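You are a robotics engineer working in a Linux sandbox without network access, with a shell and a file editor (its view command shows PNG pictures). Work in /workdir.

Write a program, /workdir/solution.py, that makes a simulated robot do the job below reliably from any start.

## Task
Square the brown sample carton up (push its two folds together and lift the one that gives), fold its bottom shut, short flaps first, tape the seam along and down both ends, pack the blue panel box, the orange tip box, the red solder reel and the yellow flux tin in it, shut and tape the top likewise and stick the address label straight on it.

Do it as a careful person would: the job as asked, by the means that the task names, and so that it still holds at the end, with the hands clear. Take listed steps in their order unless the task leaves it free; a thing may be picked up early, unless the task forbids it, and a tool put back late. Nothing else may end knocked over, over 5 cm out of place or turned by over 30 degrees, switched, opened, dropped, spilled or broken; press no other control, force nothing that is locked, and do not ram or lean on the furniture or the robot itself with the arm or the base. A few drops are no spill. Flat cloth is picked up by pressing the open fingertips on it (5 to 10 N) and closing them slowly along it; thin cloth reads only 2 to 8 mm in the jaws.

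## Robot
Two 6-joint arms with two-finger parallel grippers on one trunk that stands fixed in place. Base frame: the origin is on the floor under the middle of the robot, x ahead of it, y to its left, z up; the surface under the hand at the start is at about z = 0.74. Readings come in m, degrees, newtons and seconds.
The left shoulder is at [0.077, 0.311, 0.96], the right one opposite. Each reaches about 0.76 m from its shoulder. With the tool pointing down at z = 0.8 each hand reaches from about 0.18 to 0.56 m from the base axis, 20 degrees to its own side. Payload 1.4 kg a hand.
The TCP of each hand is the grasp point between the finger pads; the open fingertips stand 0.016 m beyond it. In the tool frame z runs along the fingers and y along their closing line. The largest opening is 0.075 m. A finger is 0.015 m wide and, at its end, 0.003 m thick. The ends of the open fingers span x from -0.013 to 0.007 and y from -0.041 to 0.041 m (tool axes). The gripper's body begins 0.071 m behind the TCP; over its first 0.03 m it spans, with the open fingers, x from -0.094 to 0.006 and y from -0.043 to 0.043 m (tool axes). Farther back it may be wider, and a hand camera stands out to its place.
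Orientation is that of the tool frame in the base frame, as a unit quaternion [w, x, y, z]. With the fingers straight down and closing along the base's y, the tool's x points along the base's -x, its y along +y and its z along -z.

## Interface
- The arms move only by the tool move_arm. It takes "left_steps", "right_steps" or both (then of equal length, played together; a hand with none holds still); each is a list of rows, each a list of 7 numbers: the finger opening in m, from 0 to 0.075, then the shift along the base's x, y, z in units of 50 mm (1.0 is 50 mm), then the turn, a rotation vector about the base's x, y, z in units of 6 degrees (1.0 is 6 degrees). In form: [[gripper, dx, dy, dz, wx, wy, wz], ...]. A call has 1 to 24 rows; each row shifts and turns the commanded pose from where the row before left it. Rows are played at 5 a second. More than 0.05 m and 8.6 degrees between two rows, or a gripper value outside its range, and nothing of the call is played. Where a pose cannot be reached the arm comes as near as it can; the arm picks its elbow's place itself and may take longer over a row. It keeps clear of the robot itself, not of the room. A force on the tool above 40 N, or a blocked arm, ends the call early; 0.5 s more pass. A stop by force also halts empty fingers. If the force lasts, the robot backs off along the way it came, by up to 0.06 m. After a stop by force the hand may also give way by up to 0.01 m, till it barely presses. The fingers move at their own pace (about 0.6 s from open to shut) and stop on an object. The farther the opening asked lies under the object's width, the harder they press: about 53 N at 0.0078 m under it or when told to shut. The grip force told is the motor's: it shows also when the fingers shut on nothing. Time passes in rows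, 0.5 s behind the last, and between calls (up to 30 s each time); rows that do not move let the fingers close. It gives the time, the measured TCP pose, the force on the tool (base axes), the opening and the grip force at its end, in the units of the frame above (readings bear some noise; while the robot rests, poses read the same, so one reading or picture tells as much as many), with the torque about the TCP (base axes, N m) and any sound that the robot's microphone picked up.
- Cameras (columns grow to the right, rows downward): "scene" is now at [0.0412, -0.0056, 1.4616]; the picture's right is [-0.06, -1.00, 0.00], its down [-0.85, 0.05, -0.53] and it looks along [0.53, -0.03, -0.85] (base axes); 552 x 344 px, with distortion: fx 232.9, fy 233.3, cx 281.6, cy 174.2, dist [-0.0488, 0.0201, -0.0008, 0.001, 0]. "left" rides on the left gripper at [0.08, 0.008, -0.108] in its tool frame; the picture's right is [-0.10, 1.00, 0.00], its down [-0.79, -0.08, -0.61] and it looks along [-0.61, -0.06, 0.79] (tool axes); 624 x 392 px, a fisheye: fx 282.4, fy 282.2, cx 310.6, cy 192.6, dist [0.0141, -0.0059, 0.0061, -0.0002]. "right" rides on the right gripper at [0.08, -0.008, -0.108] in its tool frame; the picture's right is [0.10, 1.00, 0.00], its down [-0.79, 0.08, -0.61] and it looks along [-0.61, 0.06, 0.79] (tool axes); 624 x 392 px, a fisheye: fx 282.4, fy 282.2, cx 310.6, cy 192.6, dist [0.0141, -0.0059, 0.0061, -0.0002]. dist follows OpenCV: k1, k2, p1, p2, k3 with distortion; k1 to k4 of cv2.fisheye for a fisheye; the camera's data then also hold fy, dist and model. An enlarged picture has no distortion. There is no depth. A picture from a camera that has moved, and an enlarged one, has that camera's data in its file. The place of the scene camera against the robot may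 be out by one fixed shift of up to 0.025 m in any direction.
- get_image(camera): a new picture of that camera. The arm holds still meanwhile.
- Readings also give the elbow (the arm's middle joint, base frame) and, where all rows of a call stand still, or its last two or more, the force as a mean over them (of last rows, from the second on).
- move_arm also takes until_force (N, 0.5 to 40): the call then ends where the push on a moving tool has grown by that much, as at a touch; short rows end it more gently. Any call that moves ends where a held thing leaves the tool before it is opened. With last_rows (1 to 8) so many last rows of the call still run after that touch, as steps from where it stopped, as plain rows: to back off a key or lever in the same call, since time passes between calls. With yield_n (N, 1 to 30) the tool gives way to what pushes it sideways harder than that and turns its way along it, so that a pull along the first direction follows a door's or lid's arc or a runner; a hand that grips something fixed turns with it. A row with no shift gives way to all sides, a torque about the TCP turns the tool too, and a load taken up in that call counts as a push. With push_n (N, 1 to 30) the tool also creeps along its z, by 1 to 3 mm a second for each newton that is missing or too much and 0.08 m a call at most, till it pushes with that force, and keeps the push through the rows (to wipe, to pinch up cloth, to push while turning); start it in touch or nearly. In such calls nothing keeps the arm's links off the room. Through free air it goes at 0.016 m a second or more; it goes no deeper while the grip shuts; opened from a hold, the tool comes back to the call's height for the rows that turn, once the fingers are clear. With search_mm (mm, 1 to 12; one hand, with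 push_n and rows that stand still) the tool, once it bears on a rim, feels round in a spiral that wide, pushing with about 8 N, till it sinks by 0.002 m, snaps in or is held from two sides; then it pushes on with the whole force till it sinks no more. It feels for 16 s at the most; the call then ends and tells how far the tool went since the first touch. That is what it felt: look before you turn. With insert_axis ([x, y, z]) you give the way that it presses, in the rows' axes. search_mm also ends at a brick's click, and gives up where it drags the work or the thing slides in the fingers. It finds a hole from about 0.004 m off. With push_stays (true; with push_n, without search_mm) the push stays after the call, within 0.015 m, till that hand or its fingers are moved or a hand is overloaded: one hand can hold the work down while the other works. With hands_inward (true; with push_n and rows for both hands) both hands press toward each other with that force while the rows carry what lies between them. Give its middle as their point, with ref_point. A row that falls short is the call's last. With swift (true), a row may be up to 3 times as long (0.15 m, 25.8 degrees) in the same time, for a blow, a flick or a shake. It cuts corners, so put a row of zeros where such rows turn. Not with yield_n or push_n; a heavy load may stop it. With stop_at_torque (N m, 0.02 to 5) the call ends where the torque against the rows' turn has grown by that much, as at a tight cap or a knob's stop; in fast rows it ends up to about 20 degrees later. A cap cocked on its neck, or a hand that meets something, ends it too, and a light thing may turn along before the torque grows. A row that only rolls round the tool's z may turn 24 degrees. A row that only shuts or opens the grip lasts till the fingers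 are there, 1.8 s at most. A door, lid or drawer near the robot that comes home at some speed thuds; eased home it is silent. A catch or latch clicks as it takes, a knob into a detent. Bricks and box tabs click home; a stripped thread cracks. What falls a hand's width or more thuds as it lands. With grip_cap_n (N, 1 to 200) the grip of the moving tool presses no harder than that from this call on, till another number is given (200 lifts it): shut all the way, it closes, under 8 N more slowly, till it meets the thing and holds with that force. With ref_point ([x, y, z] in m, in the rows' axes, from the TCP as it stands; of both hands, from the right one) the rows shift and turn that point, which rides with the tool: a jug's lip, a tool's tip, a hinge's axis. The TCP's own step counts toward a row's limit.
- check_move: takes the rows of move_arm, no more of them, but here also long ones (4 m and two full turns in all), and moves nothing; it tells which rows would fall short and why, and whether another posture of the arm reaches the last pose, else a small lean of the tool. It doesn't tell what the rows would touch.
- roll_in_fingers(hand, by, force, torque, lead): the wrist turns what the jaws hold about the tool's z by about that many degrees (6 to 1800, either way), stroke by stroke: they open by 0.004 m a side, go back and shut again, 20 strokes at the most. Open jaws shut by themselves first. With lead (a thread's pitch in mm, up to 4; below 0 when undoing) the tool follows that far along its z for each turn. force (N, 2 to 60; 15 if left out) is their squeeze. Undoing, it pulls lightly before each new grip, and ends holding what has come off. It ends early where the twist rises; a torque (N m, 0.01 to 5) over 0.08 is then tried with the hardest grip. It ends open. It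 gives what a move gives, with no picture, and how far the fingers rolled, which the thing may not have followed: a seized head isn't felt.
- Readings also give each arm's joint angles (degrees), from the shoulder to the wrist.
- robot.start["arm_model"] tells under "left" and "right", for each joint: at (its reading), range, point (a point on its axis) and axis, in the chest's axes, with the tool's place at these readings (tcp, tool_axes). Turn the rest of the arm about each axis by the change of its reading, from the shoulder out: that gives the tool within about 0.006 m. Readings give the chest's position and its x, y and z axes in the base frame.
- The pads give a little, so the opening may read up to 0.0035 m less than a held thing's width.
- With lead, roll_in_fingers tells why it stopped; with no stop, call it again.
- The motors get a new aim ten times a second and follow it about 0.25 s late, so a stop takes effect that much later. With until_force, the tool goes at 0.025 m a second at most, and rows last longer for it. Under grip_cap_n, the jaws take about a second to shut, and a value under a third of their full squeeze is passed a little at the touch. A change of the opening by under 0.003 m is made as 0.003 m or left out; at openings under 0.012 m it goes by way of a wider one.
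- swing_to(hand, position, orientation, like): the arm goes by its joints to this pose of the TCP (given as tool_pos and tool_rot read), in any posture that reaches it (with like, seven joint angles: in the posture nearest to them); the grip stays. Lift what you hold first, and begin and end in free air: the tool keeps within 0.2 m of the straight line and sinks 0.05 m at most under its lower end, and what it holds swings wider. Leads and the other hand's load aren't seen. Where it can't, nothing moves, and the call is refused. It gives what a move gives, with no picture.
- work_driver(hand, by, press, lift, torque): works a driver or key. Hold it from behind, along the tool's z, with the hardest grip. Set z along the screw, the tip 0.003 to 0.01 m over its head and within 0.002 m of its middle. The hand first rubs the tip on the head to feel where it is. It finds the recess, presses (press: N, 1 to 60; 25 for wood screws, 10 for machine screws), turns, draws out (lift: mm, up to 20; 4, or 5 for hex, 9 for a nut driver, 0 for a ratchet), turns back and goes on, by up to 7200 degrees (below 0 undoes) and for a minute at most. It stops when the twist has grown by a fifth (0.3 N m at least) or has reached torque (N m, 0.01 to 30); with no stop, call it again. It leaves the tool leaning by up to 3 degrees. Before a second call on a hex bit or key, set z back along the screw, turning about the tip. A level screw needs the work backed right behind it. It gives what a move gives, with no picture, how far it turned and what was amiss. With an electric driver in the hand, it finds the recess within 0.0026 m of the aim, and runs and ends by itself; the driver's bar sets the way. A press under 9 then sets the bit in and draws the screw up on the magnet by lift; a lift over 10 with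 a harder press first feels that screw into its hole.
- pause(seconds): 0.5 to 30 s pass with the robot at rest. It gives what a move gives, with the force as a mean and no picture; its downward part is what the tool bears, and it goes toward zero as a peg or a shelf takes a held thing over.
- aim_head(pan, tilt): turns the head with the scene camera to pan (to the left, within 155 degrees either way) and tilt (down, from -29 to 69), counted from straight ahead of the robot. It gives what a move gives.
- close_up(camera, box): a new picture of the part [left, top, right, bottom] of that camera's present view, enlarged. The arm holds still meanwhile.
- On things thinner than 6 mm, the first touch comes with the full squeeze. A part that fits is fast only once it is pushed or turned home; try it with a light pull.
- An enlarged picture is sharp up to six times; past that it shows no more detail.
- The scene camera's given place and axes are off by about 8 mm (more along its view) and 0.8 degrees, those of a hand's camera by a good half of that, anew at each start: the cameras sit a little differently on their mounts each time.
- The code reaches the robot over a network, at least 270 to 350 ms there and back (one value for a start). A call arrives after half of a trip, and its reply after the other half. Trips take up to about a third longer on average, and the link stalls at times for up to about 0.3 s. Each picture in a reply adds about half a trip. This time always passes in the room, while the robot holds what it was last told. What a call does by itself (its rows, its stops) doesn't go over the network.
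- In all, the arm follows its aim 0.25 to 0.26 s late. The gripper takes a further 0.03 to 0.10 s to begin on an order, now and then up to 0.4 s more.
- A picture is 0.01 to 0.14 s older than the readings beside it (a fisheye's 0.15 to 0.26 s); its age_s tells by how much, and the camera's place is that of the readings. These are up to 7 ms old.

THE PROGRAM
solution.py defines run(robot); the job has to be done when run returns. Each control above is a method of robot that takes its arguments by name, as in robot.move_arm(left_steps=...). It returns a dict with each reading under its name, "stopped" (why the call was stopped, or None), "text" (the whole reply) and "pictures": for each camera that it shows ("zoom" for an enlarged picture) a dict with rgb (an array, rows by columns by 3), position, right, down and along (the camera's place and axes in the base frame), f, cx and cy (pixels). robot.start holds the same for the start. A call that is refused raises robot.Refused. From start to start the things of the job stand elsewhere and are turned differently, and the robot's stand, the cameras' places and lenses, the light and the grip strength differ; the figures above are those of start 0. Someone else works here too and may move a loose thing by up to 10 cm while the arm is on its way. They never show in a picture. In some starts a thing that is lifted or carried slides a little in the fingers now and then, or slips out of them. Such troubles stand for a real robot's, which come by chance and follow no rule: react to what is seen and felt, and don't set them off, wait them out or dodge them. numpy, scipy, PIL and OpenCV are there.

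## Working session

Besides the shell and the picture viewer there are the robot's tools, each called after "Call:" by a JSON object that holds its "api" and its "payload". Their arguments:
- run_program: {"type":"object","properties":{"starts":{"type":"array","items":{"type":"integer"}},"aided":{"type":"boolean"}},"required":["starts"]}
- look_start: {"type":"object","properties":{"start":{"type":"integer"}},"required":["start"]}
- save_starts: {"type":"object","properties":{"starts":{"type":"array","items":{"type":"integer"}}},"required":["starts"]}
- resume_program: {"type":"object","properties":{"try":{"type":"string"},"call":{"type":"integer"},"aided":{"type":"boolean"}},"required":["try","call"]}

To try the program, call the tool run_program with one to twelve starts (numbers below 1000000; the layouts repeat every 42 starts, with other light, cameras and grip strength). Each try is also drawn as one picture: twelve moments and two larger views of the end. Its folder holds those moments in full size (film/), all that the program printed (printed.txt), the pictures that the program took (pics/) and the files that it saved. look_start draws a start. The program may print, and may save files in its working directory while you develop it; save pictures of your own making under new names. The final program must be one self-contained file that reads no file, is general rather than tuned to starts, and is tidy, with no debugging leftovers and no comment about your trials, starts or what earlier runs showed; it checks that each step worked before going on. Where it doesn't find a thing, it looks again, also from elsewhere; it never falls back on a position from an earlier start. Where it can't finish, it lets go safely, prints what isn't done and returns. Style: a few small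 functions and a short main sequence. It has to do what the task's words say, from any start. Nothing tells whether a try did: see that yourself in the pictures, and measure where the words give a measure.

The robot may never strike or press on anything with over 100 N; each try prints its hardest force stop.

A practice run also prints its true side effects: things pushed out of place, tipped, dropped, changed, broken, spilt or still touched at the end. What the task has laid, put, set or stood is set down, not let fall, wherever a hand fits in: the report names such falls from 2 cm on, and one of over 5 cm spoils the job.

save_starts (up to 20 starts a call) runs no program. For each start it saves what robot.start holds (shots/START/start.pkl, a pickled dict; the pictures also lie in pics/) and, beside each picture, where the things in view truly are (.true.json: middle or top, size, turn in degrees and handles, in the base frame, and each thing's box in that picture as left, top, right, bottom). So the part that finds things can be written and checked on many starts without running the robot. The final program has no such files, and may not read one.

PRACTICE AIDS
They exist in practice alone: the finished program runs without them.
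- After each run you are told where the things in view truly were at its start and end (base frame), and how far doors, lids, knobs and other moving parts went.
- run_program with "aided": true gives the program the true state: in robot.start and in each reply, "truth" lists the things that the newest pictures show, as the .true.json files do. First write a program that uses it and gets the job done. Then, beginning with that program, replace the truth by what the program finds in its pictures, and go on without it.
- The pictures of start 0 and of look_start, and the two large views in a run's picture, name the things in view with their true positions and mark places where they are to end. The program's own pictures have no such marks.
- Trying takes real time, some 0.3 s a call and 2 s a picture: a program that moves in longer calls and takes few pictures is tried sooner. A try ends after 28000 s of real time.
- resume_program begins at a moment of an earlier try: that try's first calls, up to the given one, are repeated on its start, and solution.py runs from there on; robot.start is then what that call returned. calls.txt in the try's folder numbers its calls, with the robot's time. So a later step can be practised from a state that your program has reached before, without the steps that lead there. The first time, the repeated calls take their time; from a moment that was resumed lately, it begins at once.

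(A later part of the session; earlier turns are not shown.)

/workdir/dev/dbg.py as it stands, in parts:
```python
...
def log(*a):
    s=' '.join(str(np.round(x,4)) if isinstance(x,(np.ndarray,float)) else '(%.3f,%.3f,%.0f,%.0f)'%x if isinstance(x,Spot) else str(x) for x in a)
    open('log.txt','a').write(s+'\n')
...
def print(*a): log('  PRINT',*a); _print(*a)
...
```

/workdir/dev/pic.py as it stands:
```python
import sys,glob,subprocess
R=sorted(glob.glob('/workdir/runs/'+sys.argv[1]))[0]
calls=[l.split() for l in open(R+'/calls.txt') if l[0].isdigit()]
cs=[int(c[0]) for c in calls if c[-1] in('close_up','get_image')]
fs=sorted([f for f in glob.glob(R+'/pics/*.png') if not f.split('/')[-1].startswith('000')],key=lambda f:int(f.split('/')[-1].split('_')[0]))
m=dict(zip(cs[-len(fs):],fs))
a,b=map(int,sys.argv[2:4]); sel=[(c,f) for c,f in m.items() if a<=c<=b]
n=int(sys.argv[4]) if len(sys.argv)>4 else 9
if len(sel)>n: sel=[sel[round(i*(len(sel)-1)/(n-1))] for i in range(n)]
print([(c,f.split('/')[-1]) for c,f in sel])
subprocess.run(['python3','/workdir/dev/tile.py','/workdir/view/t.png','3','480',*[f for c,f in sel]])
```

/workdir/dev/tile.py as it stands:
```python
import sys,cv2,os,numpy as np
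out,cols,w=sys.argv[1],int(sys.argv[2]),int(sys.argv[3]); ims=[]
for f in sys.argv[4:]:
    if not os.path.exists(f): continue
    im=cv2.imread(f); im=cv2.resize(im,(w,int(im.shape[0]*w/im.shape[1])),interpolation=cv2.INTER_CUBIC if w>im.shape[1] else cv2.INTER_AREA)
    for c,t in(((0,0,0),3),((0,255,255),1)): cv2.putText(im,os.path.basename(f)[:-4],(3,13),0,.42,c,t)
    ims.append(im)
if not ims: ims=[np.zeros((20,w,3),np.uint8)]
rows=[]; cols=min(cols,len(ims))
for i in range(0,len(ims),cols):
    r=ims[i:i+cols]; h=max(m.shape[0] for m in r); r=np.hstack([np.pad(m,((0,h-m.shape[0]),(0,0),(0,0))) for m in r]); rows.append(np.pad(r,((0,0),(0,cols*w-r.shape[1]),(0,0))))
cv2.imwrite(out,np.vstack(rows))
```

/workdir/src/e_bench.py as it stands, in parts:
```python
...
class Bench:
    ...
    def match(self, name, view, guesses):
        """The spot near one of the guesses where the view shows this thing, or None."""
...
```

```bash
cd /workdir; R=runs/140_start12; ls $R | grep -v -E '^(r|shot|ov)[0-9]+' ; awk '/^== long /,/^== tape /' $R/log.txt | sed -E 's/ +/ /g; s/ tilt .*//' | cut -c1-110 | head -232
```

```text
calls.txt
film
film.png
label1480.png
log.txt
pics
pics.pkl
printed.txt
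solution.py
state.pkl
== long call 299 t=637
#302 t=644 find carton (0.381,-0.019,2,61) m0.02 err 4,4,0
#312 t=664 find carton (0.384,-0.022,-41,72) m0.03 err 2,2,0
#315 t=672 find gun (0.251,-0.500,45,0) m0.01 err -2,8,0
 handle seen [-34 -11]
#325 t=692 find carton (0.386,-0.022,-40,72) m0.04 err 7,0,1
#327 t=696 find carton (0.386,-0.022,-40,74) m0.03 err 7,0,1
#338 t=711 find carton (0.388,-0.020,-40,90) m0.04 err 7,1,1
#339 aim [190 0 10] at [189 -4 5] F [-1 -2 -6] 
#340 aim [190 0 10] at [187 -2 7] F [ 1 1 -3] 
#341 aim [190 0 10] at [189 0 10] F [ 1 1 -3] 
 roller [ 34 -27] 1.25
#343 aim [204 1 -20] at [201 3 -15] F [ 0 0 -4] 
#344 aim [204 1 -20] at [203 2 -21] F [-2 0 -4] 
#345 aim [194 1 -55] at [196 -1 -55] F [ 2 1 -2] 
#346 aim [194 1 -55] at [196 1 -55] F [ 1 1 -4] 
#347 aim [170 1 -55] at [144 -3 -63] F [ 2 0 -6] 
#348 aim [144 1 -55] at [137 2 -54] F [ 5 1 -3] 
#349 aim [137 1 -55] at [131 3 -53] F [ 5 0 -3] 
#350 aim [131 1 -55] at [131 4 -53] F [ 2 -3 -6] 
#351 aim [131 1 -45] at [131 1 -48] F [ 6 0 -5] 
#352 aim [131 1 -35] at [131 0 -37] F [ 4 -1 -6] 
#353 aim [131 1 -25] at [131 0 -27] F [ 6 1 -5] 
#354 aim [131 1 -15] at [130 1 -15] F [ 3 -3 -7] rip
#355 aim [130 1 -8] at [130 1 -8] F [ 5 -1 -6] 
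#356 aim [130 1 -8] at [135 2 -3] F [ 0 -1 -4] 
#357 aim [137 1 22] at [139 3 26] F [-2 -1 -6] 
#358 aim [137 1 22] at [135 2 24] F [ 0 0 -4] 
#359 aim [137 1 22] at [138 2 23] F [ 0 0 -4] 
#360 aim [104 1 22] at [129 9 30] F [ 5 4 -1] rip
#361 aim [104 1 22] at [127 8 30] F [ 6 1 -2] 
#362 aim [104 1 22] at [126 9 30] F [ 6 1 -2] 
#363 aim [104 1 22] at [125 9 30] F [6 0 0] 
#364 aim [104 1 13] at [124 11 28] F [ 4 -3 0] 
#365 aim [104 1 28] at [122 5 27] F [6 0 1] 
#366 aim [104 1 27] at [120 5 26] F [9 3 5] 
#367 aim [87 1 26] at [114 4 28] F [12 0 5] 
#368 aim [71 1 28] at [101 6 31] F [13 -1 6] 
 ! 369 move_arm ['stopped in row 2 (right hand): the arm was blocked']
#369 aim [54 1 31] at [120 2 31] F [ 0 0 -2] 
 ! 370 move_arm ['heard: snap']
#380 t=777 find gun (0.269,-0.501,46,0) m0.01 err -2,8,0
#383 t=785 find gun (0.269,-0.500,45,0) m0.02 err -2,9,0
 handle seen [ 0 -18]
#398 t=807 find gun (0.239,-0.513,46,0) m0.02 err -2,8,0
#401 t=816 find carton (0.342,0.019,-42,88) m0.03 err 3,2,1
 taped False [0, 0, 0, 0, 0, 0, 0, 0, 0, 0, 46]
#405 t=825 find carton (0.342,0.019,-42,90) m0.03 err 3,2,0
#415 t=844 find carton (0.394,-0.022,-50,87) m0.03 err 2,2,0
 ! 416 move_arm ['left hand out of reach: row 1 (row 1: joint 4 at its end (1 is at the shoulder); short by 0.
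#420 t=851 find carton (0.394,-0.022,-50,89) m0.03 err 2,2,0
#428 t=865 find carton (0.385,-0.018,-37,90) m0.02 err 3,1,0
#431 t=875 find gun (0.239,-0.513,45,0) m0.01 err -2,8,0
 handle seen [-36 -11]
#441 t=896 find carton (0.386,-0.018,-36,90) m0.02 err 6,0,1
#443 t=900 find carton (0.385,-0.017,-36,90) m0.03 err 3,2,1
#452 t=912 find carton (0.386,-0.016,-37,90) m0.03 err 6,2,1
#453 aim [190 0 10] at [187 -3 5] F [ 2 1 -3] 
#454 aim [190 0 10] at [188 -2 9] F [ 2 1 -3] 
 roller [ 32 -35] 4.5
#456 aim [207 -8 -20] at [204 -6 -16] F [ 1 1 -3] 
#457 aim [207 -8 -20] at [207 -8 -17] F [-3 -1 -5] 
#458 aim [197 -8 -55] at [198 -9 -55] F [ 1 0 -2] 
#459 aim [173 -8 -55] at [147 -14 -64] F [ 1 0 -5] 
#460 aim [147 -8 -55] at [139 -8 -55] F [ 6 2 -3] 
#461 aim [139 -8 -55] at [135 -7 -54] F [ 7 1 -3] 
#462 aim [135 -8 -55] at [135 -7 -54] F [ 5 -1 -5] 
#463 aim [135 -8 -45] at [136 -8 -47] F [ 6 1 -5] 
#464 aim [136 -8 -35] at [136 -9 -37] F [ 2 -2 -7] 
#465 aim [136 -8 -25] at [136 -10 -27] F [ 6 1 -7] 
#466 aim [136 -8 -15] at [136 -7 -16] F [ 7 2 -4] rip
#467 aim [136 -8 -8] at [136 -9 -8] F [ 5 1 -6] 
#468 aim [136 -8 -8] at [141 -9 -4] F [ 0 -1 -5] 
#469 aim [143 -8 22] at [147 -5 27] F [-2 -1 -6] 
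#470 aim [143 -8 22] at [144 -8 25] F [ 0 0 -3] 
#471 aim [143 -8 22] at [142 -8 22] F [-1 -1 -4] 
#472 aim [110 -8 22] at [134 -3 32] F [ 4 1 -2] 
#473 aim [110 -8 22] at [132 0 31] F [ 4 1 -1] 
#474 aim [110 -8 22] at [131 -1 31] F [ 5 -1 -2] 
#475 aim [110 -8 22] at [130 -1 31] F [ 4 -1 -2] 
#476 aim [110 -8 13] at [133 -7 11] F [ 6 -1 -4] rip
#477 aim [110 -8 11] at [129 -19 -13] F [ 7 -2 -4] 
 PRINT Taping once more, as the roller slid off the carton.
 ! 478 move_arm ['heard: snap']
#488 t=971 find gun (0.269,-0.495,46,0) m0.01 err -2,9,0
#491 t=979 find gun (0.269,-0.495,45,0) m0.02 err -2,9,0
 handle seen [ 0 -18]
#507 t=1003 find gun (0.240,-0.511,45,0) m0.02 err -2,9,0
#510 t=1012 find carton (0.385,-0.018,-36,90) m0.02 err 3,1,0
#513 t=1018 find gun (0.239,-0.512,45,0) m0.02 err -3,8,1
 handle seen [-35 -11]
#524 t=1039 find carton (0.385,-0.018,-37,90) m0.02 err 5,0,0
#526 t=1044 find carton (0.385,-0.018,-37,90) m0.03 err 3,1,0
#535 t=1056 find carton (0.385,-0.015,-37,90) m0.03 err 5,3,0
#536 aim [190 0 10] at [187 -5 5] F [ 3 2 -4] 
#537 aim [190 0 10] at [188 -2 8] F [ 3 2 -2] 
#538 aim [190 0 10] at [190 0 11] F [ 2 2 -4] 
 roller [ 34 -27] 1.5
#540 aim [204 -1 -20] at [202 1 -16] F [-3 -2 -4] 
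#541 aim [204 -1 -20] at [205 0 -18] F [-4 -3 -5] 
#542 aim [194 -1 -55] at [194 -1 -55] F [ 2 1 -2] 
#543 aim [170 -1 -55] at [145 -5 -62] F [ 2 2 -4] 
#544 aim [145 -1 -55] at [139 -2 -54] F [ 6 3 -3] 
#545 aim [139 -1 -55] at [136 -1 -53] F [ 5 -1 -5] 
#546 aim [136 -1 -55] at [136 0 -53] F [ 5 -2 -4] 
#547 aim [136 -1 -45] at [136 1 -46] F [ 5 2 -6] 
#548 aim [136 -1 -35] at [137 -1 -39] F [ 6 0 -7] 
#549 aim [137 -1 -25] at [137 -2 -26] F [ 2 -2 -7] rip
#550 aim [137 -1 -15] at [137 -1 -16] F [ 1 -1 -7] rip
#551 aim [137 -1 -8] at [137 -2 -9] F [ 2 -4 -7] 
#552 aim [137 -1 -8] at [142 1 -4] F [ 2 3 -2] 
#553 aim [144 -1 22] at [147 3 27] F [-3 -2 -6] 
#554 aim [144 -1 22] at [144 1 24] F [ 0 0 -4] 
#555 aim [111 -1 22] at [134 3 29] F [ 1 -3 -5] 
#556 aim [111 -1 22] at [133 6 29] F [ 3 -2 -6] rip
#557 aim [111 -1 22] at [132 6 29] F [ 5 0 -2] 
#558 aim [111 -1 22] at [131 6 29] F [ 5 -1 -4] 
#559 aim [111 -1 13] at [129 10 28] F [7 1 4] 
#560 aim [111 -1 28] at [128 0 26] F [ 4 -2 -2] 
#561 aim [111 -1 26] at [126 -1 25] F [8 1 4] 
#562 aim [94 -1 25] at [120 0 28] F [14 1 4] 
#563 aim [77 -1 28] at [103 5 33] F [13 1 4] 
 ! 564 move_arm ['heard: snap, rip']
#564 aim [61 -1 33] at [-50 -36 24] F [2 2 3] snap, rip
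#565 aim [44 -1 24] at [-37 -24 24] F [ 0 -2 5] 
#566 aim [27 -1 24] at [28 8 35] F [1 1 5] rip
#567 aim [10 -1 35] at [24 5 37] F [2 4 3] 
#568 aim [-6 -1 37] at [ 4 1 37] F [1 0 4] rip
 ! 569 move_arm ['heard: snap']
#579 t=1129 find gun (0.269,-0.500,45,0) m0.01 err -2,8,0
#582 t=1136 find gun (0.269,-0.500,45,0) m0.02 err -2,8,0
 handle seen [ 0 -18]
#598 t=1160 find gun (0.244,-0.509,45,0) m0.02 err -2,8,0
#601 t=1168 find carton (0.382,-0.015,-36,90) m0.01 err 3,2,1
 taped False [0, 0, 16, 41, 39, 39, 37, 38, 0, 0, 47]
#605 t=1175 find gun (0.244,-0.509,46,0) m0.02 err -2,8,0
 handle seen [-35 -10]
#616 t=1196 find carton (0.382,-0.015,-36,90) m0.02 err 3,3,0
#618 t=1201 find carton (0.382,-0.015,-36,90) m0.02 err 3,2,1
#627 t=1214 find carton (0.382,-0.015,-36,90) m0.02 err 3,3,0
#628 aim [190 0 10] at [186 -3 6] F [ 6 5 -2] 
#629 aim [190 0 10] at [188 -2 7] F [ 2 1 -5] 
#630 aim [190 0 10] at [189 1 10] F [ 1 0 -4] 
 roller [ 34 -24] 1.25
#632 aim [202 0 -20] at [199 1 -15] F [-1 -1 -7] 
#633 aim [202 0 -20] at [202 0 -18] F [-2 -1 -5] 
#634 aim [192 0 -55] at [194 0 -55] F [ 1 1 -3] 
#635 aim [168 0 -55] at [143 -3 -62] F [ 1 1 -3] 
#636 aim [143 0 -55] at [138 1 -53] F [ 6 2 -3] 
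#637 aim [138 0 -55] at [134 2 -53] F [ 2 -3 -6] 
#638 aim [134 0 -55] at [134 1 -52] F [ 6 0 -5] 
#639 aim [134 0 -45] at [134 2 -47] F [ 5 -1 -6] 
#640 aim [134 0 -35] at [135 1 -38] F [ 5 1 -6] 
#641 aim [135 0 -25] at [134 -1 -27] F [ 7 2 -6] rip
#642 aim [134 0 -15] at [135 -1 -16] F [ 5 1 -6] 
#643 aim [135 0 -8] at [135 -1 -7] F [ 6 -1 -6] 
#644 aim [135 0 -8] at [139 0 -6] F [ 3 2 -3] 
#645 aim [141 0 22] at [142 2 26] F [-2 -2 -5] 
#646 aim [141 0 22] at [142 2 24] F [ 1 1 -4] 
#647 aim [108 0 22] at [126 7 33] F [5 3 0] 
#648 aim [108 0 22] at [125 8 32] F [5 3 0] 
#649 aim [108 0 22] at [124 9 32] F [ 3 0 -1] 
#650 aim [108 0 22] at [123 9 32] F [ 3 -1 -1] 
#651 aim [108 0 13] at [125 9 28] F [7 1 6] 
#652 aim [108 0 28] at [123 0 27] F [5 0 2] rip
#653 aim [108 0 27] at [122 0 26] F [7 1 8] 
#654 aim [91 0 26] at [119 -1 27] F [10 0 6] 
#655 aim [75 0 27] at [110 4 31] F [11 -1 6] 
#656 aim [58 0 31] at [-53 -35 22] F [2 3 3] rip
#657 aim [41 0 22] at [-37 -19 23] F [-1 -1 7] 
#658 aim [24 0 23] at [30 11 33] F [ 0 -2 5] rip
#659 aim [ 8 0 33] at [25 8 35] F [1 1 4] 
#660 aim [-9 0 35] at [ 6 4 36] F [1 0 5] rip
 ! 661 move_arm ['heard: snap']
#671 t=1287 find gun (0.268,-0.501,44,0) m0.02 err -2,9,0
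#674 t=1294 find gun (0.267,-0.502,45,0) m0.02 err -2,8,0
 handle seen [ 0 -18]
#691 t=1320 find gun (0.240,-0.508,45,0) m0.02 err -2,8,0
#694 t=1328 find carton (0.382,-0.016,-36,90) m0.01 err 3,1,1
 taped True [0, 0, 19, 41, 39, 39, 38, 37, 37, 37, 50]
#698 t=1338 find carton (0.382,-0.016,-216,90) m0.01 err 3,1,1
#709 t=1363 find carton (0.374,-0.038,-129,95) m0.00 err 1,6,0
#713 t=1377 find carton (0.374,-0.039,-129,90) m0.02 err 1,5,0
#724 t=1402 find carton (0.382,-0.032,-40,90) m0.01 err 2,3,1
#727 t=1412 find gun (0.240,-0.508,46,0) m0.01 err -2,8,0
 handle seen [-36 -10]
#738 t=1433 find carton (0.383,-0.033,-40,91) m0.02 err 2,2,0
#740 t=1438 find carton (0.383,-0.033,-40,90) m0.03 err 3,2,1
#748 t=1449 find carton (0.383,-0.032,-40,90) m0.03 err 3,3,0
#749 aim [190 0 10] at [185 -3 8] F [ 2 1 -4] 
#750 aim [190 0 10] at [187 -2 10] F [ 2 1 -5] 
#751 aim [190 0 10] at [187 -1 10] F [-3 -3 -7] 
 roller [ 34 -24] 0.25
#753 aim [201 3 -20] at [200 5 -16] F [ 1 1 -3] 
#754 aim [201 3 -20] at [201 5 -19] F [ 3 3 -2] 
#755 aim [191 3 -55] at [192 3 -55] F [ 5 3 -3] 
#756 aim [167 3 -55] at [144 -2 -62] F [ 0 0 -5] 
#757 aim [144 3 -55] at [139 4 -53] F [ 6 2 -4] 
#758 aim [139 3 -55] at [136 5 -53] F [ 2 -3 -6] 
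#759 aim [136 3 -55] at [136 5 -53] F [ 5 -1 -5] 
#760 aim [136 3 -45] at [136 5 -48] F [ 3 -3 -6] 
#761 aim [136 3 -35] at [136 3 -38] F [ 5 1 -4] 
#762 aim [136 3 -25] at [136 3 -27] F [ 2 -2 -7] rip
#763 aim [136 3 -15] at [136 2 -15] F [ 6 1 -6] rip
#764 aim [136 3 -8] at [135 3 -9] F [ 5 0 -6] 
#765 aim [135 3 -8] at [140 3 -6] F [-1 -2 -5] 
#766 aim [142 3 22] at [144 5 26] F [-2 -1 -6] 
#767 aim [142 3 22] at [143 4 24] F [ 1 1 -2] 
#768 aim [109 3 22] at [126 12 34] F [4 3 0] 
#769 aim [109 3 22] at [111 12 34] F [ 0 0 -1] 
#770 aim [109 3 22] at [108 11 33] F [ 1 1 -3] 
#771 aim [109 3 22] at [107 9 32] F [4 3 3] rip
#772 aim [109 3 13] at [108 10 30] F [2 1 7] 
#773 aim [109 3 30] at [100 -3 28] F [-2 -1 2] rip
#774 aim [109 3 28] at [102 -4 27] F [-1 -2 7] 
#775 aim [93 3 27] at [94 0 29] F [ 3 -1 9] 
#776 aim [76 3 29] at [82 4 32] F [1 1 7] rip
#777 aim [59 3 32] at [65 5 32] F [2 0 7] rip
#778 aim [42 3 32] at [42 4 33] F [1 1 7] rip
#779 aim [26 3 33] at [25 4 33] F [1 0 6] rip
#780 aim [ 9 3 33] at [10 5 35] F [1 0 8] 
#781 aim [-8 3 35] at [-6 5 36] F [2 0 6] rip
 ! 782 move_arm ['heard: rip, snap']
#792 t=1519 find gun (0.266,-0.496,45,0) m0.02 err -2,9,0
#795 t=1527 find gun (0.266,-0.496,45,0) m0.02 err -2,9,0
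 handle seen [ 0 -18]
#813 t=1553 find gun (0.245,-0.509,45,0) m0.02 err -2,8,0
#816 t=1562 find carton (0.383,-0.033,-40,90) m0.01 err 3,3,0
 taped True [43, 42, 41, 40, 38, 37, 37, 37, 36, 36, 44]
== tape call 818 t=1562
```

```bash
cd /workdir; cat > dev/o_roll.py <<'E'
import re,glob,numpy as np
for R in sorted(glob.glob('runs/140*')):
    L=open(R+'/log.txt').read().split('\n'); i=0
    for i,l in enumerate(L):
        if 'roller [' in l:
            rows=[]
            for m in L[i+1:]:
                if m.startswith('  !'): continue
                g=re.match(r'#(\d+) aim \[(.*?)\] at \[(.*?)\] F \[(.*?)\] ?([a-z, ]*)',m)
                if not g: break
                rows.append((int(g[1]),*[np.array(g[k].split(),int) for k in(2,3,4)],g[5].strip()))
            if len(rows)<15: print(R[9:],'short'); continue
            up=[k for k,r in enumerate(rows) if r[1][2]>15]
            wall=rows[up[0]-2][2][0] if up else 0
            cross=[r for r in rows[up[0]:] if r[1][0]<wall-12 and r[1][2]==22] if up else []
            top=[r[2][2] for r in rows[-6:-2]]
            t=next((m for m in L[i:] if 'taped' in m or 'PRINT' in m),'')
            print(R[9:],rows[0][0],re.sub(' +',' ',l.strip()),'wall',wall,'cross',[(int(r[2][0]-r[1][0]),int(r[2][2])) for r in cross[:1]+cross[-1:]],'top',int(np.median(top)),'snap',[tuple(map(int,r[2][::2])) for r in rows if 'snap' in r[4]],t.strip()[:70].replace(', ',','))
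E
python3 dev/o_roll.py
```

```text
start12 343 roller [ 34 -27] 1.25 wall 130 cross [(25, 30), (21, 30)] top 27 snap [] taped False [0,0,0,0,0,0,0,0,0,0,46]
start12 456 roller [ 32 -35] 4.5 wall 136 cross [(24, 32), (20, 31)] top 31 snap [] PRINT Taping once more,as the roller slid off the carton.
start12 540 roller [ 34 -27] 1.5 wall 137 cross [(23, 29), (20, 29)] top 28 snap [(-50, 24)] taped False [0,0,16,41,39,39,37,38,0,0,47]
start12 632 roller [ 34 -24] 1.25 wall 135 cross [(18, 33), (-78, 23)] top 27 snap [] taped True [0,0,19,41,39,39,38,37,37,37,50]
start12 753 roller [ 34 -24] 0.25 wall 135 cross [(17, 34), (-2, 32)] top 32 snap [] taped True [43,42,41,40,38,37,37,37,36,36,44]
start12 1177 roller [ 27 -24] 1.0 wall 130 cross [(13, 34), (-2, 29)] top 29 snap [(130, -26)] taped True [0,0,0,0,24,39,37,37,36,36,44]
start12 1339 roller [ 26 -26] 1.5 wall 137 cross [(9, 33), (1, 31)] top 31 snap [(137, -25)] taped True [44,42,41,40,39,38,37,37,36,36,46]
start16 258 roller [9 4] -3.5 wall 112 cross [(0, 20), (0, 20)] top 12 snap [] taped True [0,0,0,4,42,40,39,39,38,38,40]
start2 460 roller [ -5 -16] 4.75 wall 46 cross [(2, 25), (0, 21)] top 0 snap [(4, 2)] taped False [0,0,0,39,38,39,1,0,23,38,46]
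start2 530 roller [ -2 -16] 4.5 wall 56 cross [(3, 23), (0, 22)] top 1 snap [] taped True [0,0,0,40,38,38,38,38,38,38,46]
start2 645 roller [-12 -8] 2.75 wall 54 cross [(1, 22), (1, 22)] top 0 snap [] taped True [43,41,40,39,38,38,37,38,37,37,51]
start42 304 roller [ 8 -24] 4.5 wall 131 cross [(2, 20), (2, 20)] top 18 snap [] taped True [0,0,0,10,40,39,38,38,37,38,46]
start42 407 roller [ 14 -12] 0.75 wall 128 cross [(-2, 18), (0, 19)] top 17 snap [] taped True [44,42,42,40,39,40,37,37,37,36,44]
start42 836 roller [ 14 -11] -0.25 wall 129 cross [(2, 27), (0, 21)] top 14 snap [(130, -37)] taped True [0,0,0,15,41,39,38,37,36,37,44]
start42 993 roller [ 15 -10] 0.25 wall 129 cross [(0, 21), (0, 21)] top 12 snap [(130, -48)] taped True [43,41,41,41,40,39,39,37,37,37,47]
start43 262 roller [10 12] -6.0 wall 95 cross [(23, 30), (-3, 27)] top 24 snap [(69, 24)] taped False [0,0,0,2,39,39,38,38,38,39,0]
start43 334 roller [ 7 11] -6.0 wall 101 cross [(9, 29), (2, 28)] top 26 snap [] taped True [0,0,0,4,39,39,38,39,38,37,42]
start43 445 roller [ 8 14] -6.0 wall 100 cross [(5, 27), (0, 26)] top 24 snap [] taped True [42,41,40,39,39,39,39,38,38,38,42]
start45 254 roller [-12 7] -1.0 wall 103 cross [(2, 23), (2, 23)] top 2 snap [] taped True [0,0,0,3,39,38,38,37,37,37,38]
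start45 345 roller [-12 6] -0.75 wall 107 cross [(3, 25), (2, 23)] top 3 snap [] taped True [43,42,41,40,39,38,37,37,36,37,39]
start46 356 roller [ 2 -3] -0.5 wall 109 cross [(9, 25), (-2, 21)] top 17 snap [] taped True [0,0,0,4,44,43,42,42,41,41,48]
start46 454 roller [ 4 -6] 0.0 wall 119 cross [(3, 21), (0, 20)] top 18 snap [] taped True [48,47,46,45,43,43,42,42,41,40,43]
start46 855 roller [ 5 -4] -0.75 wall 112 cross [(2, 25), (0, 24)] top 14 snap [(112, -36)] taped True [0,0,0,8,44,43,41,41,40,40,42]
start46 996 roller [ 7 -6] -1.25 wall 121 cross [(1, 25), (1, 25)] top 16 snap [(121, -38)] taped True [48,47,45,44,43,42,41,41,40,40,45]
start47 383 roller [12 9] -7.5 wall 101 cross [(7, 30), (1, 28)] top 27 snap [] taped True [0,0,0,17,39,39,38,38,38,37,41]
start47 497 roller [14 7] -7.25 wall 103 cross [(8, 30), (1, 28)] top 27 snap [] taped True [44,43,41,41,39,38,39,38,38,39,40]
start47 955 roller [10 10] -7.5 wall 102 cross [(1, 26), (11, 23)] top 24 snap [(103, -34)] taped True [0,0,0,0,29,39,39,38,37,37,42]
start47 1114 roller [12 11] -8.0 wall 103 cross [(2, 29), (2, 28)] top 27 snap [(103, -26)] taped True [45,43,42,42,41,39,39,39,38,38,40]
start50 264 roller [ 7 -5] 0.0 wall 107 cross [(3, 24), (-1, 22)] top 10 snap [] taped True [0,0,0,9,37,36,35,35,35,35,37]
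start50 359 roller [ 9 -4] -0.75 wall 113 cross [(2, 21), (2, 21)] top 11 snap [] taped True [41,40,39,38,37,36,35,35,35,35,37]
start50 763 roller [ 9 -2] -0.5 wall 100 cross [(4, 27), (0, 22)] top 9 snap [(101, -48)] taped True [0,0,0,0,12,38,37,36,36,35,37]
start50 899 roller [ 5 -3] 0.5 wall 115 cross [(3, 24), (-1, 22)] top 8 snap [(115, -48)] taped True [42,41,40,39,38,37,36,36,36,35,37]
start51 291 roller [5 3] -2.75 wall 109 cross [(1, 23), (1, 23)] top 15 snap [] taped True [0,0,0,1,39,38,37,37,37,37,37]
start51 385 roller [ -4 -10] 1.75 wall 114 cross [(1, 22), (1, 22)] top 20 snap [] taped True [43,43,41,40,39,39,37,37,37,37,38]
start51 775 roller [6 2] -2.75 wall 113 cross [(2, 24), (2, 24)] top 10 snap [(113, -49)] taped True [0,0,0,8,41,39,38,37,37,37,38]
start51 913 roller [ 0 -5] -0.25 wall 115 cross [(3, 24), (0, 21)] top 14 snap [(115, -36)] taped True [43,43,42,40,40,39,39,38,37,36,39]
start53 295 roller [ -3 -10] 2.25 wall 120 cross [(0, 17), (1, 23)] top 12 snap [] taped True [0,0,0,27,42,41,40,40,40,40,47]
start53 393 roller [ 5 -5] 1.0 wall 119 cross [(-2, 18), (-1, 19)] top 14 snap [] taped True [46,45,44,43,42,41,41,40,40,40,42]
start53 801 roller [-2 -9] 2.75 wall 123 cross [(3, 24), (0, 21)] top 11 snap [(123, -48)] taped True [0,0,0,19,41,40,40,39,39,39,42]
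start53 935 roller [11 1] -2.0 wall 123 cross [(-1, 22), (-1, 22)] top 9 snap [(123, -48)] taped True [46,44,44,43,41,40,40,40,39,39,40]
```

```bash
cd /workdir; R=runs/140_start2; awk '/^== long /,/^== tape /' $R/log.txt | sed -E 's/ +/ /g; s/ tilt .*//' | cut -c1-100 | head -88; python3 dev/pic.py 140_start2 455 492 6
```

```text
== long call 414 t=748
#417 t=755 find carton (0.392,-0.025,-2,60) m0.05 err 1,-3,0
#426 t=772 find carton (0.392,-0.019,-39,92) m0.05 err 4,-4,1
#429 t=780 find gun (0.325,-0.368,53,0) m0.03 err -1,7,0
 handle seen [1 4]
#440 t=800 find carton (0.392,-0.019,-39,72) m0.05 err 6,-6,2
#442 t=804 find carton (0.391,-0.016,-39,66) m0.05 err 5,-3,1
#454 t=819 find carton (0.395,-0.020,-41,90) m0.04 err 2,-2,0
#455 aim [190 0 10] at [180 -9 6] F [ 0 -1 -6] 
#456 aim [190 0 10] at [187 -4 7] F [-4 -2 -6] 
#457 aim [190 0 10] at [187 0 9] F [ 4 3 -2] 
#458 aim [190 0 10] at [190 0 11] F [ 0 -1 -2] 
 roller [ -5 -16] 4.75
#460 aim [166 -15 -20] at [168 -14 -20] F [ 5 2 -2] 
#461 aim [156 -15 -55] at [157 -16 -53] F [ 0 -1 -4] 
#462 aim [132 -15 -55] at [128 -17 -56] F [ 2 -1 -5] 
#463 aim [128 -15 -55] at [125 -16 -57] F [ 3 0 -2] rip
#464 aim [125 -15 -55] at [123 -16 -56] F [ 6 0 -6] 
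#465 aim [123 -15 -55] at [122 -15 -56] F [ 7 0 -5] 
#466 aim [122 -15 -45] at [122 -18 -50] F [ 6 0 -6] rip
#467 aim [122 -15 -35] at [122 -17 -38] F [ 7 1 -3] 
#468 aim [122 -15 -25] at [123 -14 -25] F [ 5 0 -5] rip
#469 aim [123 -15 -15] at [117 -11 -6] F [ 5 0 -3] rip
#470 aim [117 -15 -8] at [ 46 -21 3] F [-1 -1 -2] 
#471 aim [ 46 -15 -8] at [ 38 -11 -1] F [ 1 1 -3] 
#472 aim [ 40 -15 22] at [ 40 -20 11] F [-1 -2 -6] 
#473 aim [ 40 -15 22] at [ 39 -16 18] F [-2 -5 -6] 
#474 aim [ 40 -15 22] at [ 41 -15 22] F [-1 -2 -5] 
#475 aim [ 7 -15 22] at [ 9 -13 25] F [ 2 2 -4] 
#476 aim [ 7 -15 22] at [ 7 -15 21] F [ 1 1 -4] 
 ! 477 move_arm ['heard: snap, rip']
#477 aim [ 7 -15 13] at [ 4 -24 2] F [ 0 0 -3] snap, rip
#478 aim [ 7 -15 2] at [ 7 -15 0] F [-1 -1 -2] 
#479 aim [ 7 -15 0] at [ 7 -15 -1] F [0 0 3] 
#480 aim [-10 -15 -1] at [ -3 -12 -1] F [ 0 -1 0] rip
#481 aim [-27 -15 -1] at [-24 -12 -1] F [2 0 1] rip
#482 aim [-43 -15 -1] at [-44 -13 0] F [2 4 4] rip
#483 aim [-60 -15 0] at [-44 -13 0] F [ 4 -1 2] 
#484 aim [-77 -15 0] at [-40 -14 -1] F [ 6 -2 4] 
 ! 485 move_arm ['right hand out of reach: row 3 (row 3: the arm would meet the other arm; short by 
#485 aim [-94 -15 -1] at [-39 -15 0] F [10 -2 2] rip
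 ! 486 move_arm ['heard: snap']
#496 t=884 find gun (0.322,-0.373,54,0) m0.03 err -1,7,0
#499 t=893 find carton (0.391,-0.023,-39,86) m0.04 err 0,0,1
 taped False [0, 0, 0, 39, 38, 39, 1, 0, 23, 38, 46]
#503 t=899 find gun (0.322,-0.373,54,0) m0.03 err -1,7,0
 handle seen [1 4]
#513 t=917 find carton (0.392,-0.023,-40,86) m0.04 err 4,-3,1
#515 t=922 find carton (0.392,-0.020,-40,86) m0.04 err 1,3,0
#524 t=933 find carton (0.394,-0.024,-41,86) m0.04 err 3,-1,0
#525 aim [190 0 10] at [181 -7 5] F [ 1 1 -4] 
#526 aim [190 0 10] at [186 -1 8] F [ 1 0 -5] 
#527 aim [190 0 10] at [188 -2 8] F [ 0 0 -6] 
#528 aim [190 0 10] at [189 0 11] F [-1 0 -4] 
 roller [ -2 -16] 4.5
#530 aim [169 -14 -20] at [170 -14 -18] F [ 4 3 -2] 
#531 aim [159 -14 -55] at [159 -14 -51] F [ 2 0 -2] 
#532 aim [159 -14 -55] at [160 -11 -52] F [ 1 0 -2] 
#533 aim [159 -14 -55] at [158 -13 -56] F [-1 -2 -6] 
#534 aim [135 -14 -55] at [128 -16 -59] F [ 4 2 -4] 
#535 aim [128 -14 -55] at [126 -16 -58] F [ 2 0 -3] rip
#536 aim [126 -14 -55] at [123 -17 -57] F [ 2 -3 -6] 
#537 aim [123 -14 -55] at [123 -16 -56] F [ 6 -1 -4] 
#538 aim [123 -14 -45] at [123 -15 -50] F [ 5 -1 -6] rip
#539 aim [123 -14 -35] at [123 -13 -38] F [ 9 2 -5] 
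#540 aim [123 -14 -25] at [123 -13 -25] F [ 5 -1 -6] rip
#541 aim [123 -14 -15] at [119 -10 -8] F [ 5 0 -4] rip
#542 aim [119 -14 -8] at [ 56 -16 3] F [ 1 1 -2] 
#543 aim [ 56 -14 -8] at [47 -7 0] F [ 0 1 -1] 
#544 aim [ 49 -14 22] at [ 48 -21 9] F [-2 -1 -6] 
#545 aim [ 49 -14 22] at [ 48 -13 19] F [-2 -4 -6] 
#546 aim [ 49 -14 22] at [ 51 -14 23] F [ 0 -1 -4] 
#547 aim [ 16 -14 22] at [ 19 -12 23] F [ 2 1 -2] 
#548 aim [ 16 -14 22] at [ 16 -13 22] F [ 1 3 -3] 
#549 aim [ 16 -14 13] at [ 13 -23 3] F [ 1 1 -3] 
#550 aim [ 16 -14 3] at [ 17 -14 1] F [1 0 0] 
#551 aim [ 16 -14 1] at [ 18 -13 1] F [0 1 2] rip
#552 aim [ -1 -14 1] at [ 5 -11 1] F [ 0 -1 -1] 
#553 aim [-17 -14 1] at [-14 -11 0] F [1 0 0] rip
#554 aim [-34 -14 0] at [-33 -11 1] F [2 0 0] rip
#555 aim [-51 -14 1] at [-47 -12 1] F [1 0 2] rip
#556 aim [-67 -14 1] at [-45 -13 1] F [ 5 -1 2] 
 ! 557 move_arm ['right hand out of reach: row 3 (row 3: the arm would meet the other arm; short by 
#557 aim [-84 -14 1] at [-41 -13 1] F [ 7 -2 2] 
 ! 558 move_arm ['heard: snap']
#568 t=1001 find gun (0.321,-0.374,54,0) m0.03 err 0,6,0
#571 t=1009 find carton (0.394,-0.026,-39,87) m0.04 err 1,0,1
 taped True [0, 0, 0, 40, 38, 38, 38, 38, 38, 38, 46]
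[(459, '506_zoom.png')]
```

```bash
cd /workdir; cat > dev/o_roll2.py <<'E'
import re,glob,numpy as np
for R in sorted(glob.glob('runs/140*')):
    L=open(R+'/log.txt').read().split('\n'); o=[]
    for i,l in enumerate(L):
        if 'roller [' in l:
            rows=[]
            for m in L[i+1:]:
                if m.startswith('  !'): continue
                g=re.match(r'#(\d+) aim \[(.*?)\] at \[(.*?)\] F \[(.*?)\] ?([a-z, ]*)',m)
                if not g: break
                rows.append((int(g[1]),*[np.array(g[k].split(),int) for k in(2,3,4)],g[5].strip()))
            o.append((sum(r[1][2]==-45 for r in rows),[int(r[1][2]) for r in rows if 'rip' in r[4]][:2]))
    print(R[9:],o)
E
python3 dev/o_roll2.py; grep -l "does not stick" runs/1[23]*/log.txt | head
```

```text
start12 [(np.int64(1), [-15, 22]), (np.int64(1), [-15, 13]), (np.int64(1), [-25, -15]), (np.int64(1), [-25, 28]), (np.int64(1), [-25, -15]), (np.int64(1), [-55, -35]), (np.int64(1), [-55, -35])]
start16 [(np.int64(1), [-35, -25])]
start19 []
start2 [(np.int64(1), [-55, -45]), (np.int64(1), [-55, -45]), (np.int64(1), [-55, -35])]
start42 [(np.int64(1), [-35, -25]), (np.int64(1), [-35, -25]), (np.int64(1), [-55, -35]), (np.int64(1), [-55, -45])]
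start43 [(np.int64(1), [-25, -15]), (np.int64(1), [-35, -15]), (np.int64(1), [-25, -15])]
start45 [(np.int64(1), [-35, -25]), (np.int64(1), [-55, -35])]
start46 [(np.int64(1), [-25, -15]), (np.int64(1), [-35, -25]), (np.int64(1), [-55, -35]), (np.int64(1), [-55, -35])]
start47 [(np.int64(1), [-25, -15]), (np.int64(1), [-25, -15]), (np.int64(1), [-55, -45]), (np.int64(1), [-55, -35])]
start50 [(np.int64(1), [-35, -25]), (np.int64(1), [-45, -35]), (np.int64(1), [-55, -45]), (np.int64(1), [-55, -45])]
start51 [(np.int64(1), [-35, -25]), (np.int64(1), [-35, -25]), (np.int64(1), [-55, -45]), (np.int64(1), [-55, -35])]
start53 [(np.int64(1), [-35, -15]), (np.int64(1), [-35, -25]), (np.int64(1), [-55, -45]), (np.int64(1), [-55, -55])]
```

```bash
cd /workdir; for s in 43 45; do R=runs/140_start$s; awk '/^== over /,0' $R/log.txt | sed -E 's/ +/ /g; s/ tilt .*//' | cut -c1-120 | head -50; done; grep -A12 'find box' runs/140_start43/log.txt | head -5
```

```text
== over call 533 t=1037
#537 t=1050 find carton (0.421,-0.032,-83,2) m0.01 err 0,-1,1
#544 t=1062 find carton (0.429,-0.020,-89,2) m0.02 err -1,-1,2
#548 t=1075 find carton (0.429,-0.020,-89,2) m0.01 err -1,-1,2
#567 t=1119 find carton (0.429,-0.025,-90,-41) m0.02 err -1,-2,0
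#570 t=1128 find box (0.687,0.179,-8,0) m0.12 err -5,-4,1
 hand sees blue [61 41] 1
#580 t=1147 find box (0.752,0.221,-8,0) m0.12 err -6,-5,0
#582 t=1152 find box (0.753,0.221,-8,0) m0.12 err -5,-5,0
#588 t=1166 find box (0.753,0.223,-10,0) m0.06 err -5,-5,1
#590 t=1170 find box (0.750,0.222,-9,0) m0.13 err -8,-6,2
#596 t=1184 find box (0.753,0.230,-18,0) m0.08 err -6,-4,0
#598 t=1188 find box (0.753,0.229,-16,0) m0.09 err -6,-5,0
 no match blue panel box
 no match blue panel box
#610 t=1211 find box (0.753,0.229,-16,0) m0.10 err -6,-5,1
 hand sees blue [-6 0] -5
#627 t=1244 find box (0.754,0.229,-16,0) m0.10 err -5,-5,0
#629 t=1249 find box (0.754,0.229,-16,0) m0.10 err -5,-5,0
 no match blue panel box
#641 t=1272 find box (0.753,0.229,-15,0) m0.10 err -6,-5,2
#643 t=1277 find box (0.753,0.228,-16,0) m0.10 err -6,-6,0
 no match blue panel box
#654 t=1299 find box (0.754,0.229,-16,0) m0.09 err -5,-5,0
#656 t=1304 find box (0.754,0.229,-16,0) m0.09 err -5,-5,0
 no match blue panel box
#667 t=1326 find box (0.753,0.228,-16,0) m0.09 err -6,-6,0
 ! 668 move_arm ["left hand out of reach: row 18 (row 18: the arm can't take that pose from this posture; short by 0.011
 hand sees blue [-5 1] -1
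#686 t=1361 find box (0.753,0.228,-16,0) m0.10 err -6,-6,0
#688 t=1366 find box (0.753,0.228,-16,0) m0.10 err -6,-6,0
 no match blue panel box
#698 t=1388 find box (0.753,0.229,-15,0) m0.10 err -6,-5,2
#700 t=1393 find box (0.754,0.229,-16,0) m0.09 err -5,-5,0
 no match blue panel box
 no match blue panel box
#712 t=1416 find box (0.754,0.229,-16,0) m0.10 err -5,-5,0
#714 t=1421 find box (0.753,0.228,-16,0) m0.09 err -6,-6,0
 ! 717 move_arm ['stopped in row 18 (left hand): the force on the tool passed its limit at 40 N']
#719 t=1431 find box (0.754,0.229,-16,0) m0.06 err -5,-5,0
 hand sees blue [-6 4] 1
#737 t=1461 find box (0.753,0.228,-17,0) m0.10 err -6,-6,0
#739 t=1468 find box (0.754,0.228,-16,0) m0.09 err -5,-6,0
 no match blue panel box
 no match blue panel box
#750 t=1490 find box (0.753,0.228,-16,0) m0.10 err -6,-6,0
#752 t=1495 find box (0.753,0.228,-16,0) m0.09 err -6,-6,0
 no match blue panel box
 no match blue panel box
#763 t=1517 find box (0.754,0.229,-16,0) m0.10 err -5,-5,1
== over call 426 t=862
#430 t=872 find carton (0.385,-0.024,-88,2) m0.00 err 0,-1,0
#447 t=912 find carton (0.384,-0.020,-88,-43) m0.01 err -2,0,0
#450 t=921 find box (0.691,0.204,-10,0) m0.10 err 1,3,2
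 no match blue panel box
#460 t=940 find box (0.727,0.275,-16,0) m0.10 err 2,4,0
#462 t=947 find box (0.727,0.275,-16,0) m0.09 err 2,4,0
#466 t=958 find box (0.727,0.276,-17,0) m0.08 err 2,5,0
#468 t=961 find box (0.726,0.275,-16,0) m0.08 err 1,4,1
#472 t=972 find box (0.727,0.276,-16,0) m0.09 err 2,5,1
#474 t=975 find box (0.726,0.275,-16,0) m0.09 err 1,4,1
#479 t=987 find box (0.727,0.276,-16,0) m0.09 err 2,5,1
 hand sees blue [-5 2] 1
#496 t=1017 find box (0.726,0.275,-16,0) m0.09 err 1,4,1
#498 t=1023 find box (0.726,0.275,-16,0) m0.08 err 1,4,1
#504 t=1036 find box (0.727,0.276,-16,0) m0.09 err 2,5,1
#506 t=1039 find box (0.726,0.275,-16,0) m0.09 err 1,4,1
#511 t=1051 find box (0.726,0.276,-16,0) m0.08 err 1,5,1
#513 t=1054 find box (0.726,0.275,-16,0) m0.09 err 1,4,1
#518 t=1066 find box (0.726,0.276,-16,0) m0.09 err 1,5,1
 no match blue panel box
#529 t=1084 find box (0.726,0.275,-16,0) m0.09 err 1,4,1
#531 t=1091 find box (0.726,0.275,-16,0) m0.09 err 1,4,1
#536 t=1103 find box (0.726,0.276,-16,0) m0.08 err 2,5,1
#538 t=1105 find box (0.726,0.275,-16,0) m0.09 err 2,4,1
#543 t=1117 find box (0.726,0.276,-16,0) m0.08 err 2,5,1
#545 t=1120 find box (0.726,0.275,-16,0) m0.09 err 2,4,1
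#550 t=1132 find box (0.726,0.276,-16,0) m0.08 err 2,5,0
 no match blue panel box
#561 t=1151 find box (0.726,0.276,-16,0) m0.10 err 2,5,0
#563 t=1158 find box (0.726,0.275,-16,0) m0.09 err 2,4,0
#568 t=1170 find box (0.726,0.276,-16,0) m0.09 err 2,5,1
#570 t=1172 find box (0.725,0.275,-16,0) m0.09 err 1,4,1
#575 t=1184 find box (0.726,0.275,-15,0) m0.09 err 2,4,2
#577 t=1188 find box (0.725,0.275,-15,0) m0.11 err 1,4,2
#582 t=1200 find box (0.726,0.275,-15,0) m0.09 err 2,4,2
 no match blue panel box
Traceback (most recent call last):
 File "solution.py", line 2338, in steps
 D.tag=name; D.b=b; f(b); mark(b,name)
 ~^^^
 File "solution.py", line 2449, in g
 f(b); shot(b,.17)
 ~^^^
 File "solution.py", line 1982, in pack
 spot, _ = pick(bench, hand, name)
 ~~~~^^^^^^^^^^^^^^^^^^^
 File "solution.py", line 1915, in pick
 raise Trouble('the %s cannot be gripped' % name)
<run_path>.Trouble: the blue panel box cannot be gripped
#29 t=45 find box (0.687,0.179,-8,0) m0.13 err -5,-4,1
#30 t=45 find box (0.599,-0.435,-137,0) m0.00 err 0,-4,1
#31 t=45 find reel (0.614,0.305,-90,0) m0.02 err -5,-6,0
#32 t=45 find tin (0.443,-0.396,-90,0) m0.00 err 0,-4,0
[-0.0012 -0.0007 -0.006  -0.0193  0.002   0.0127] edges [ 323 1010  606 -578]
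```

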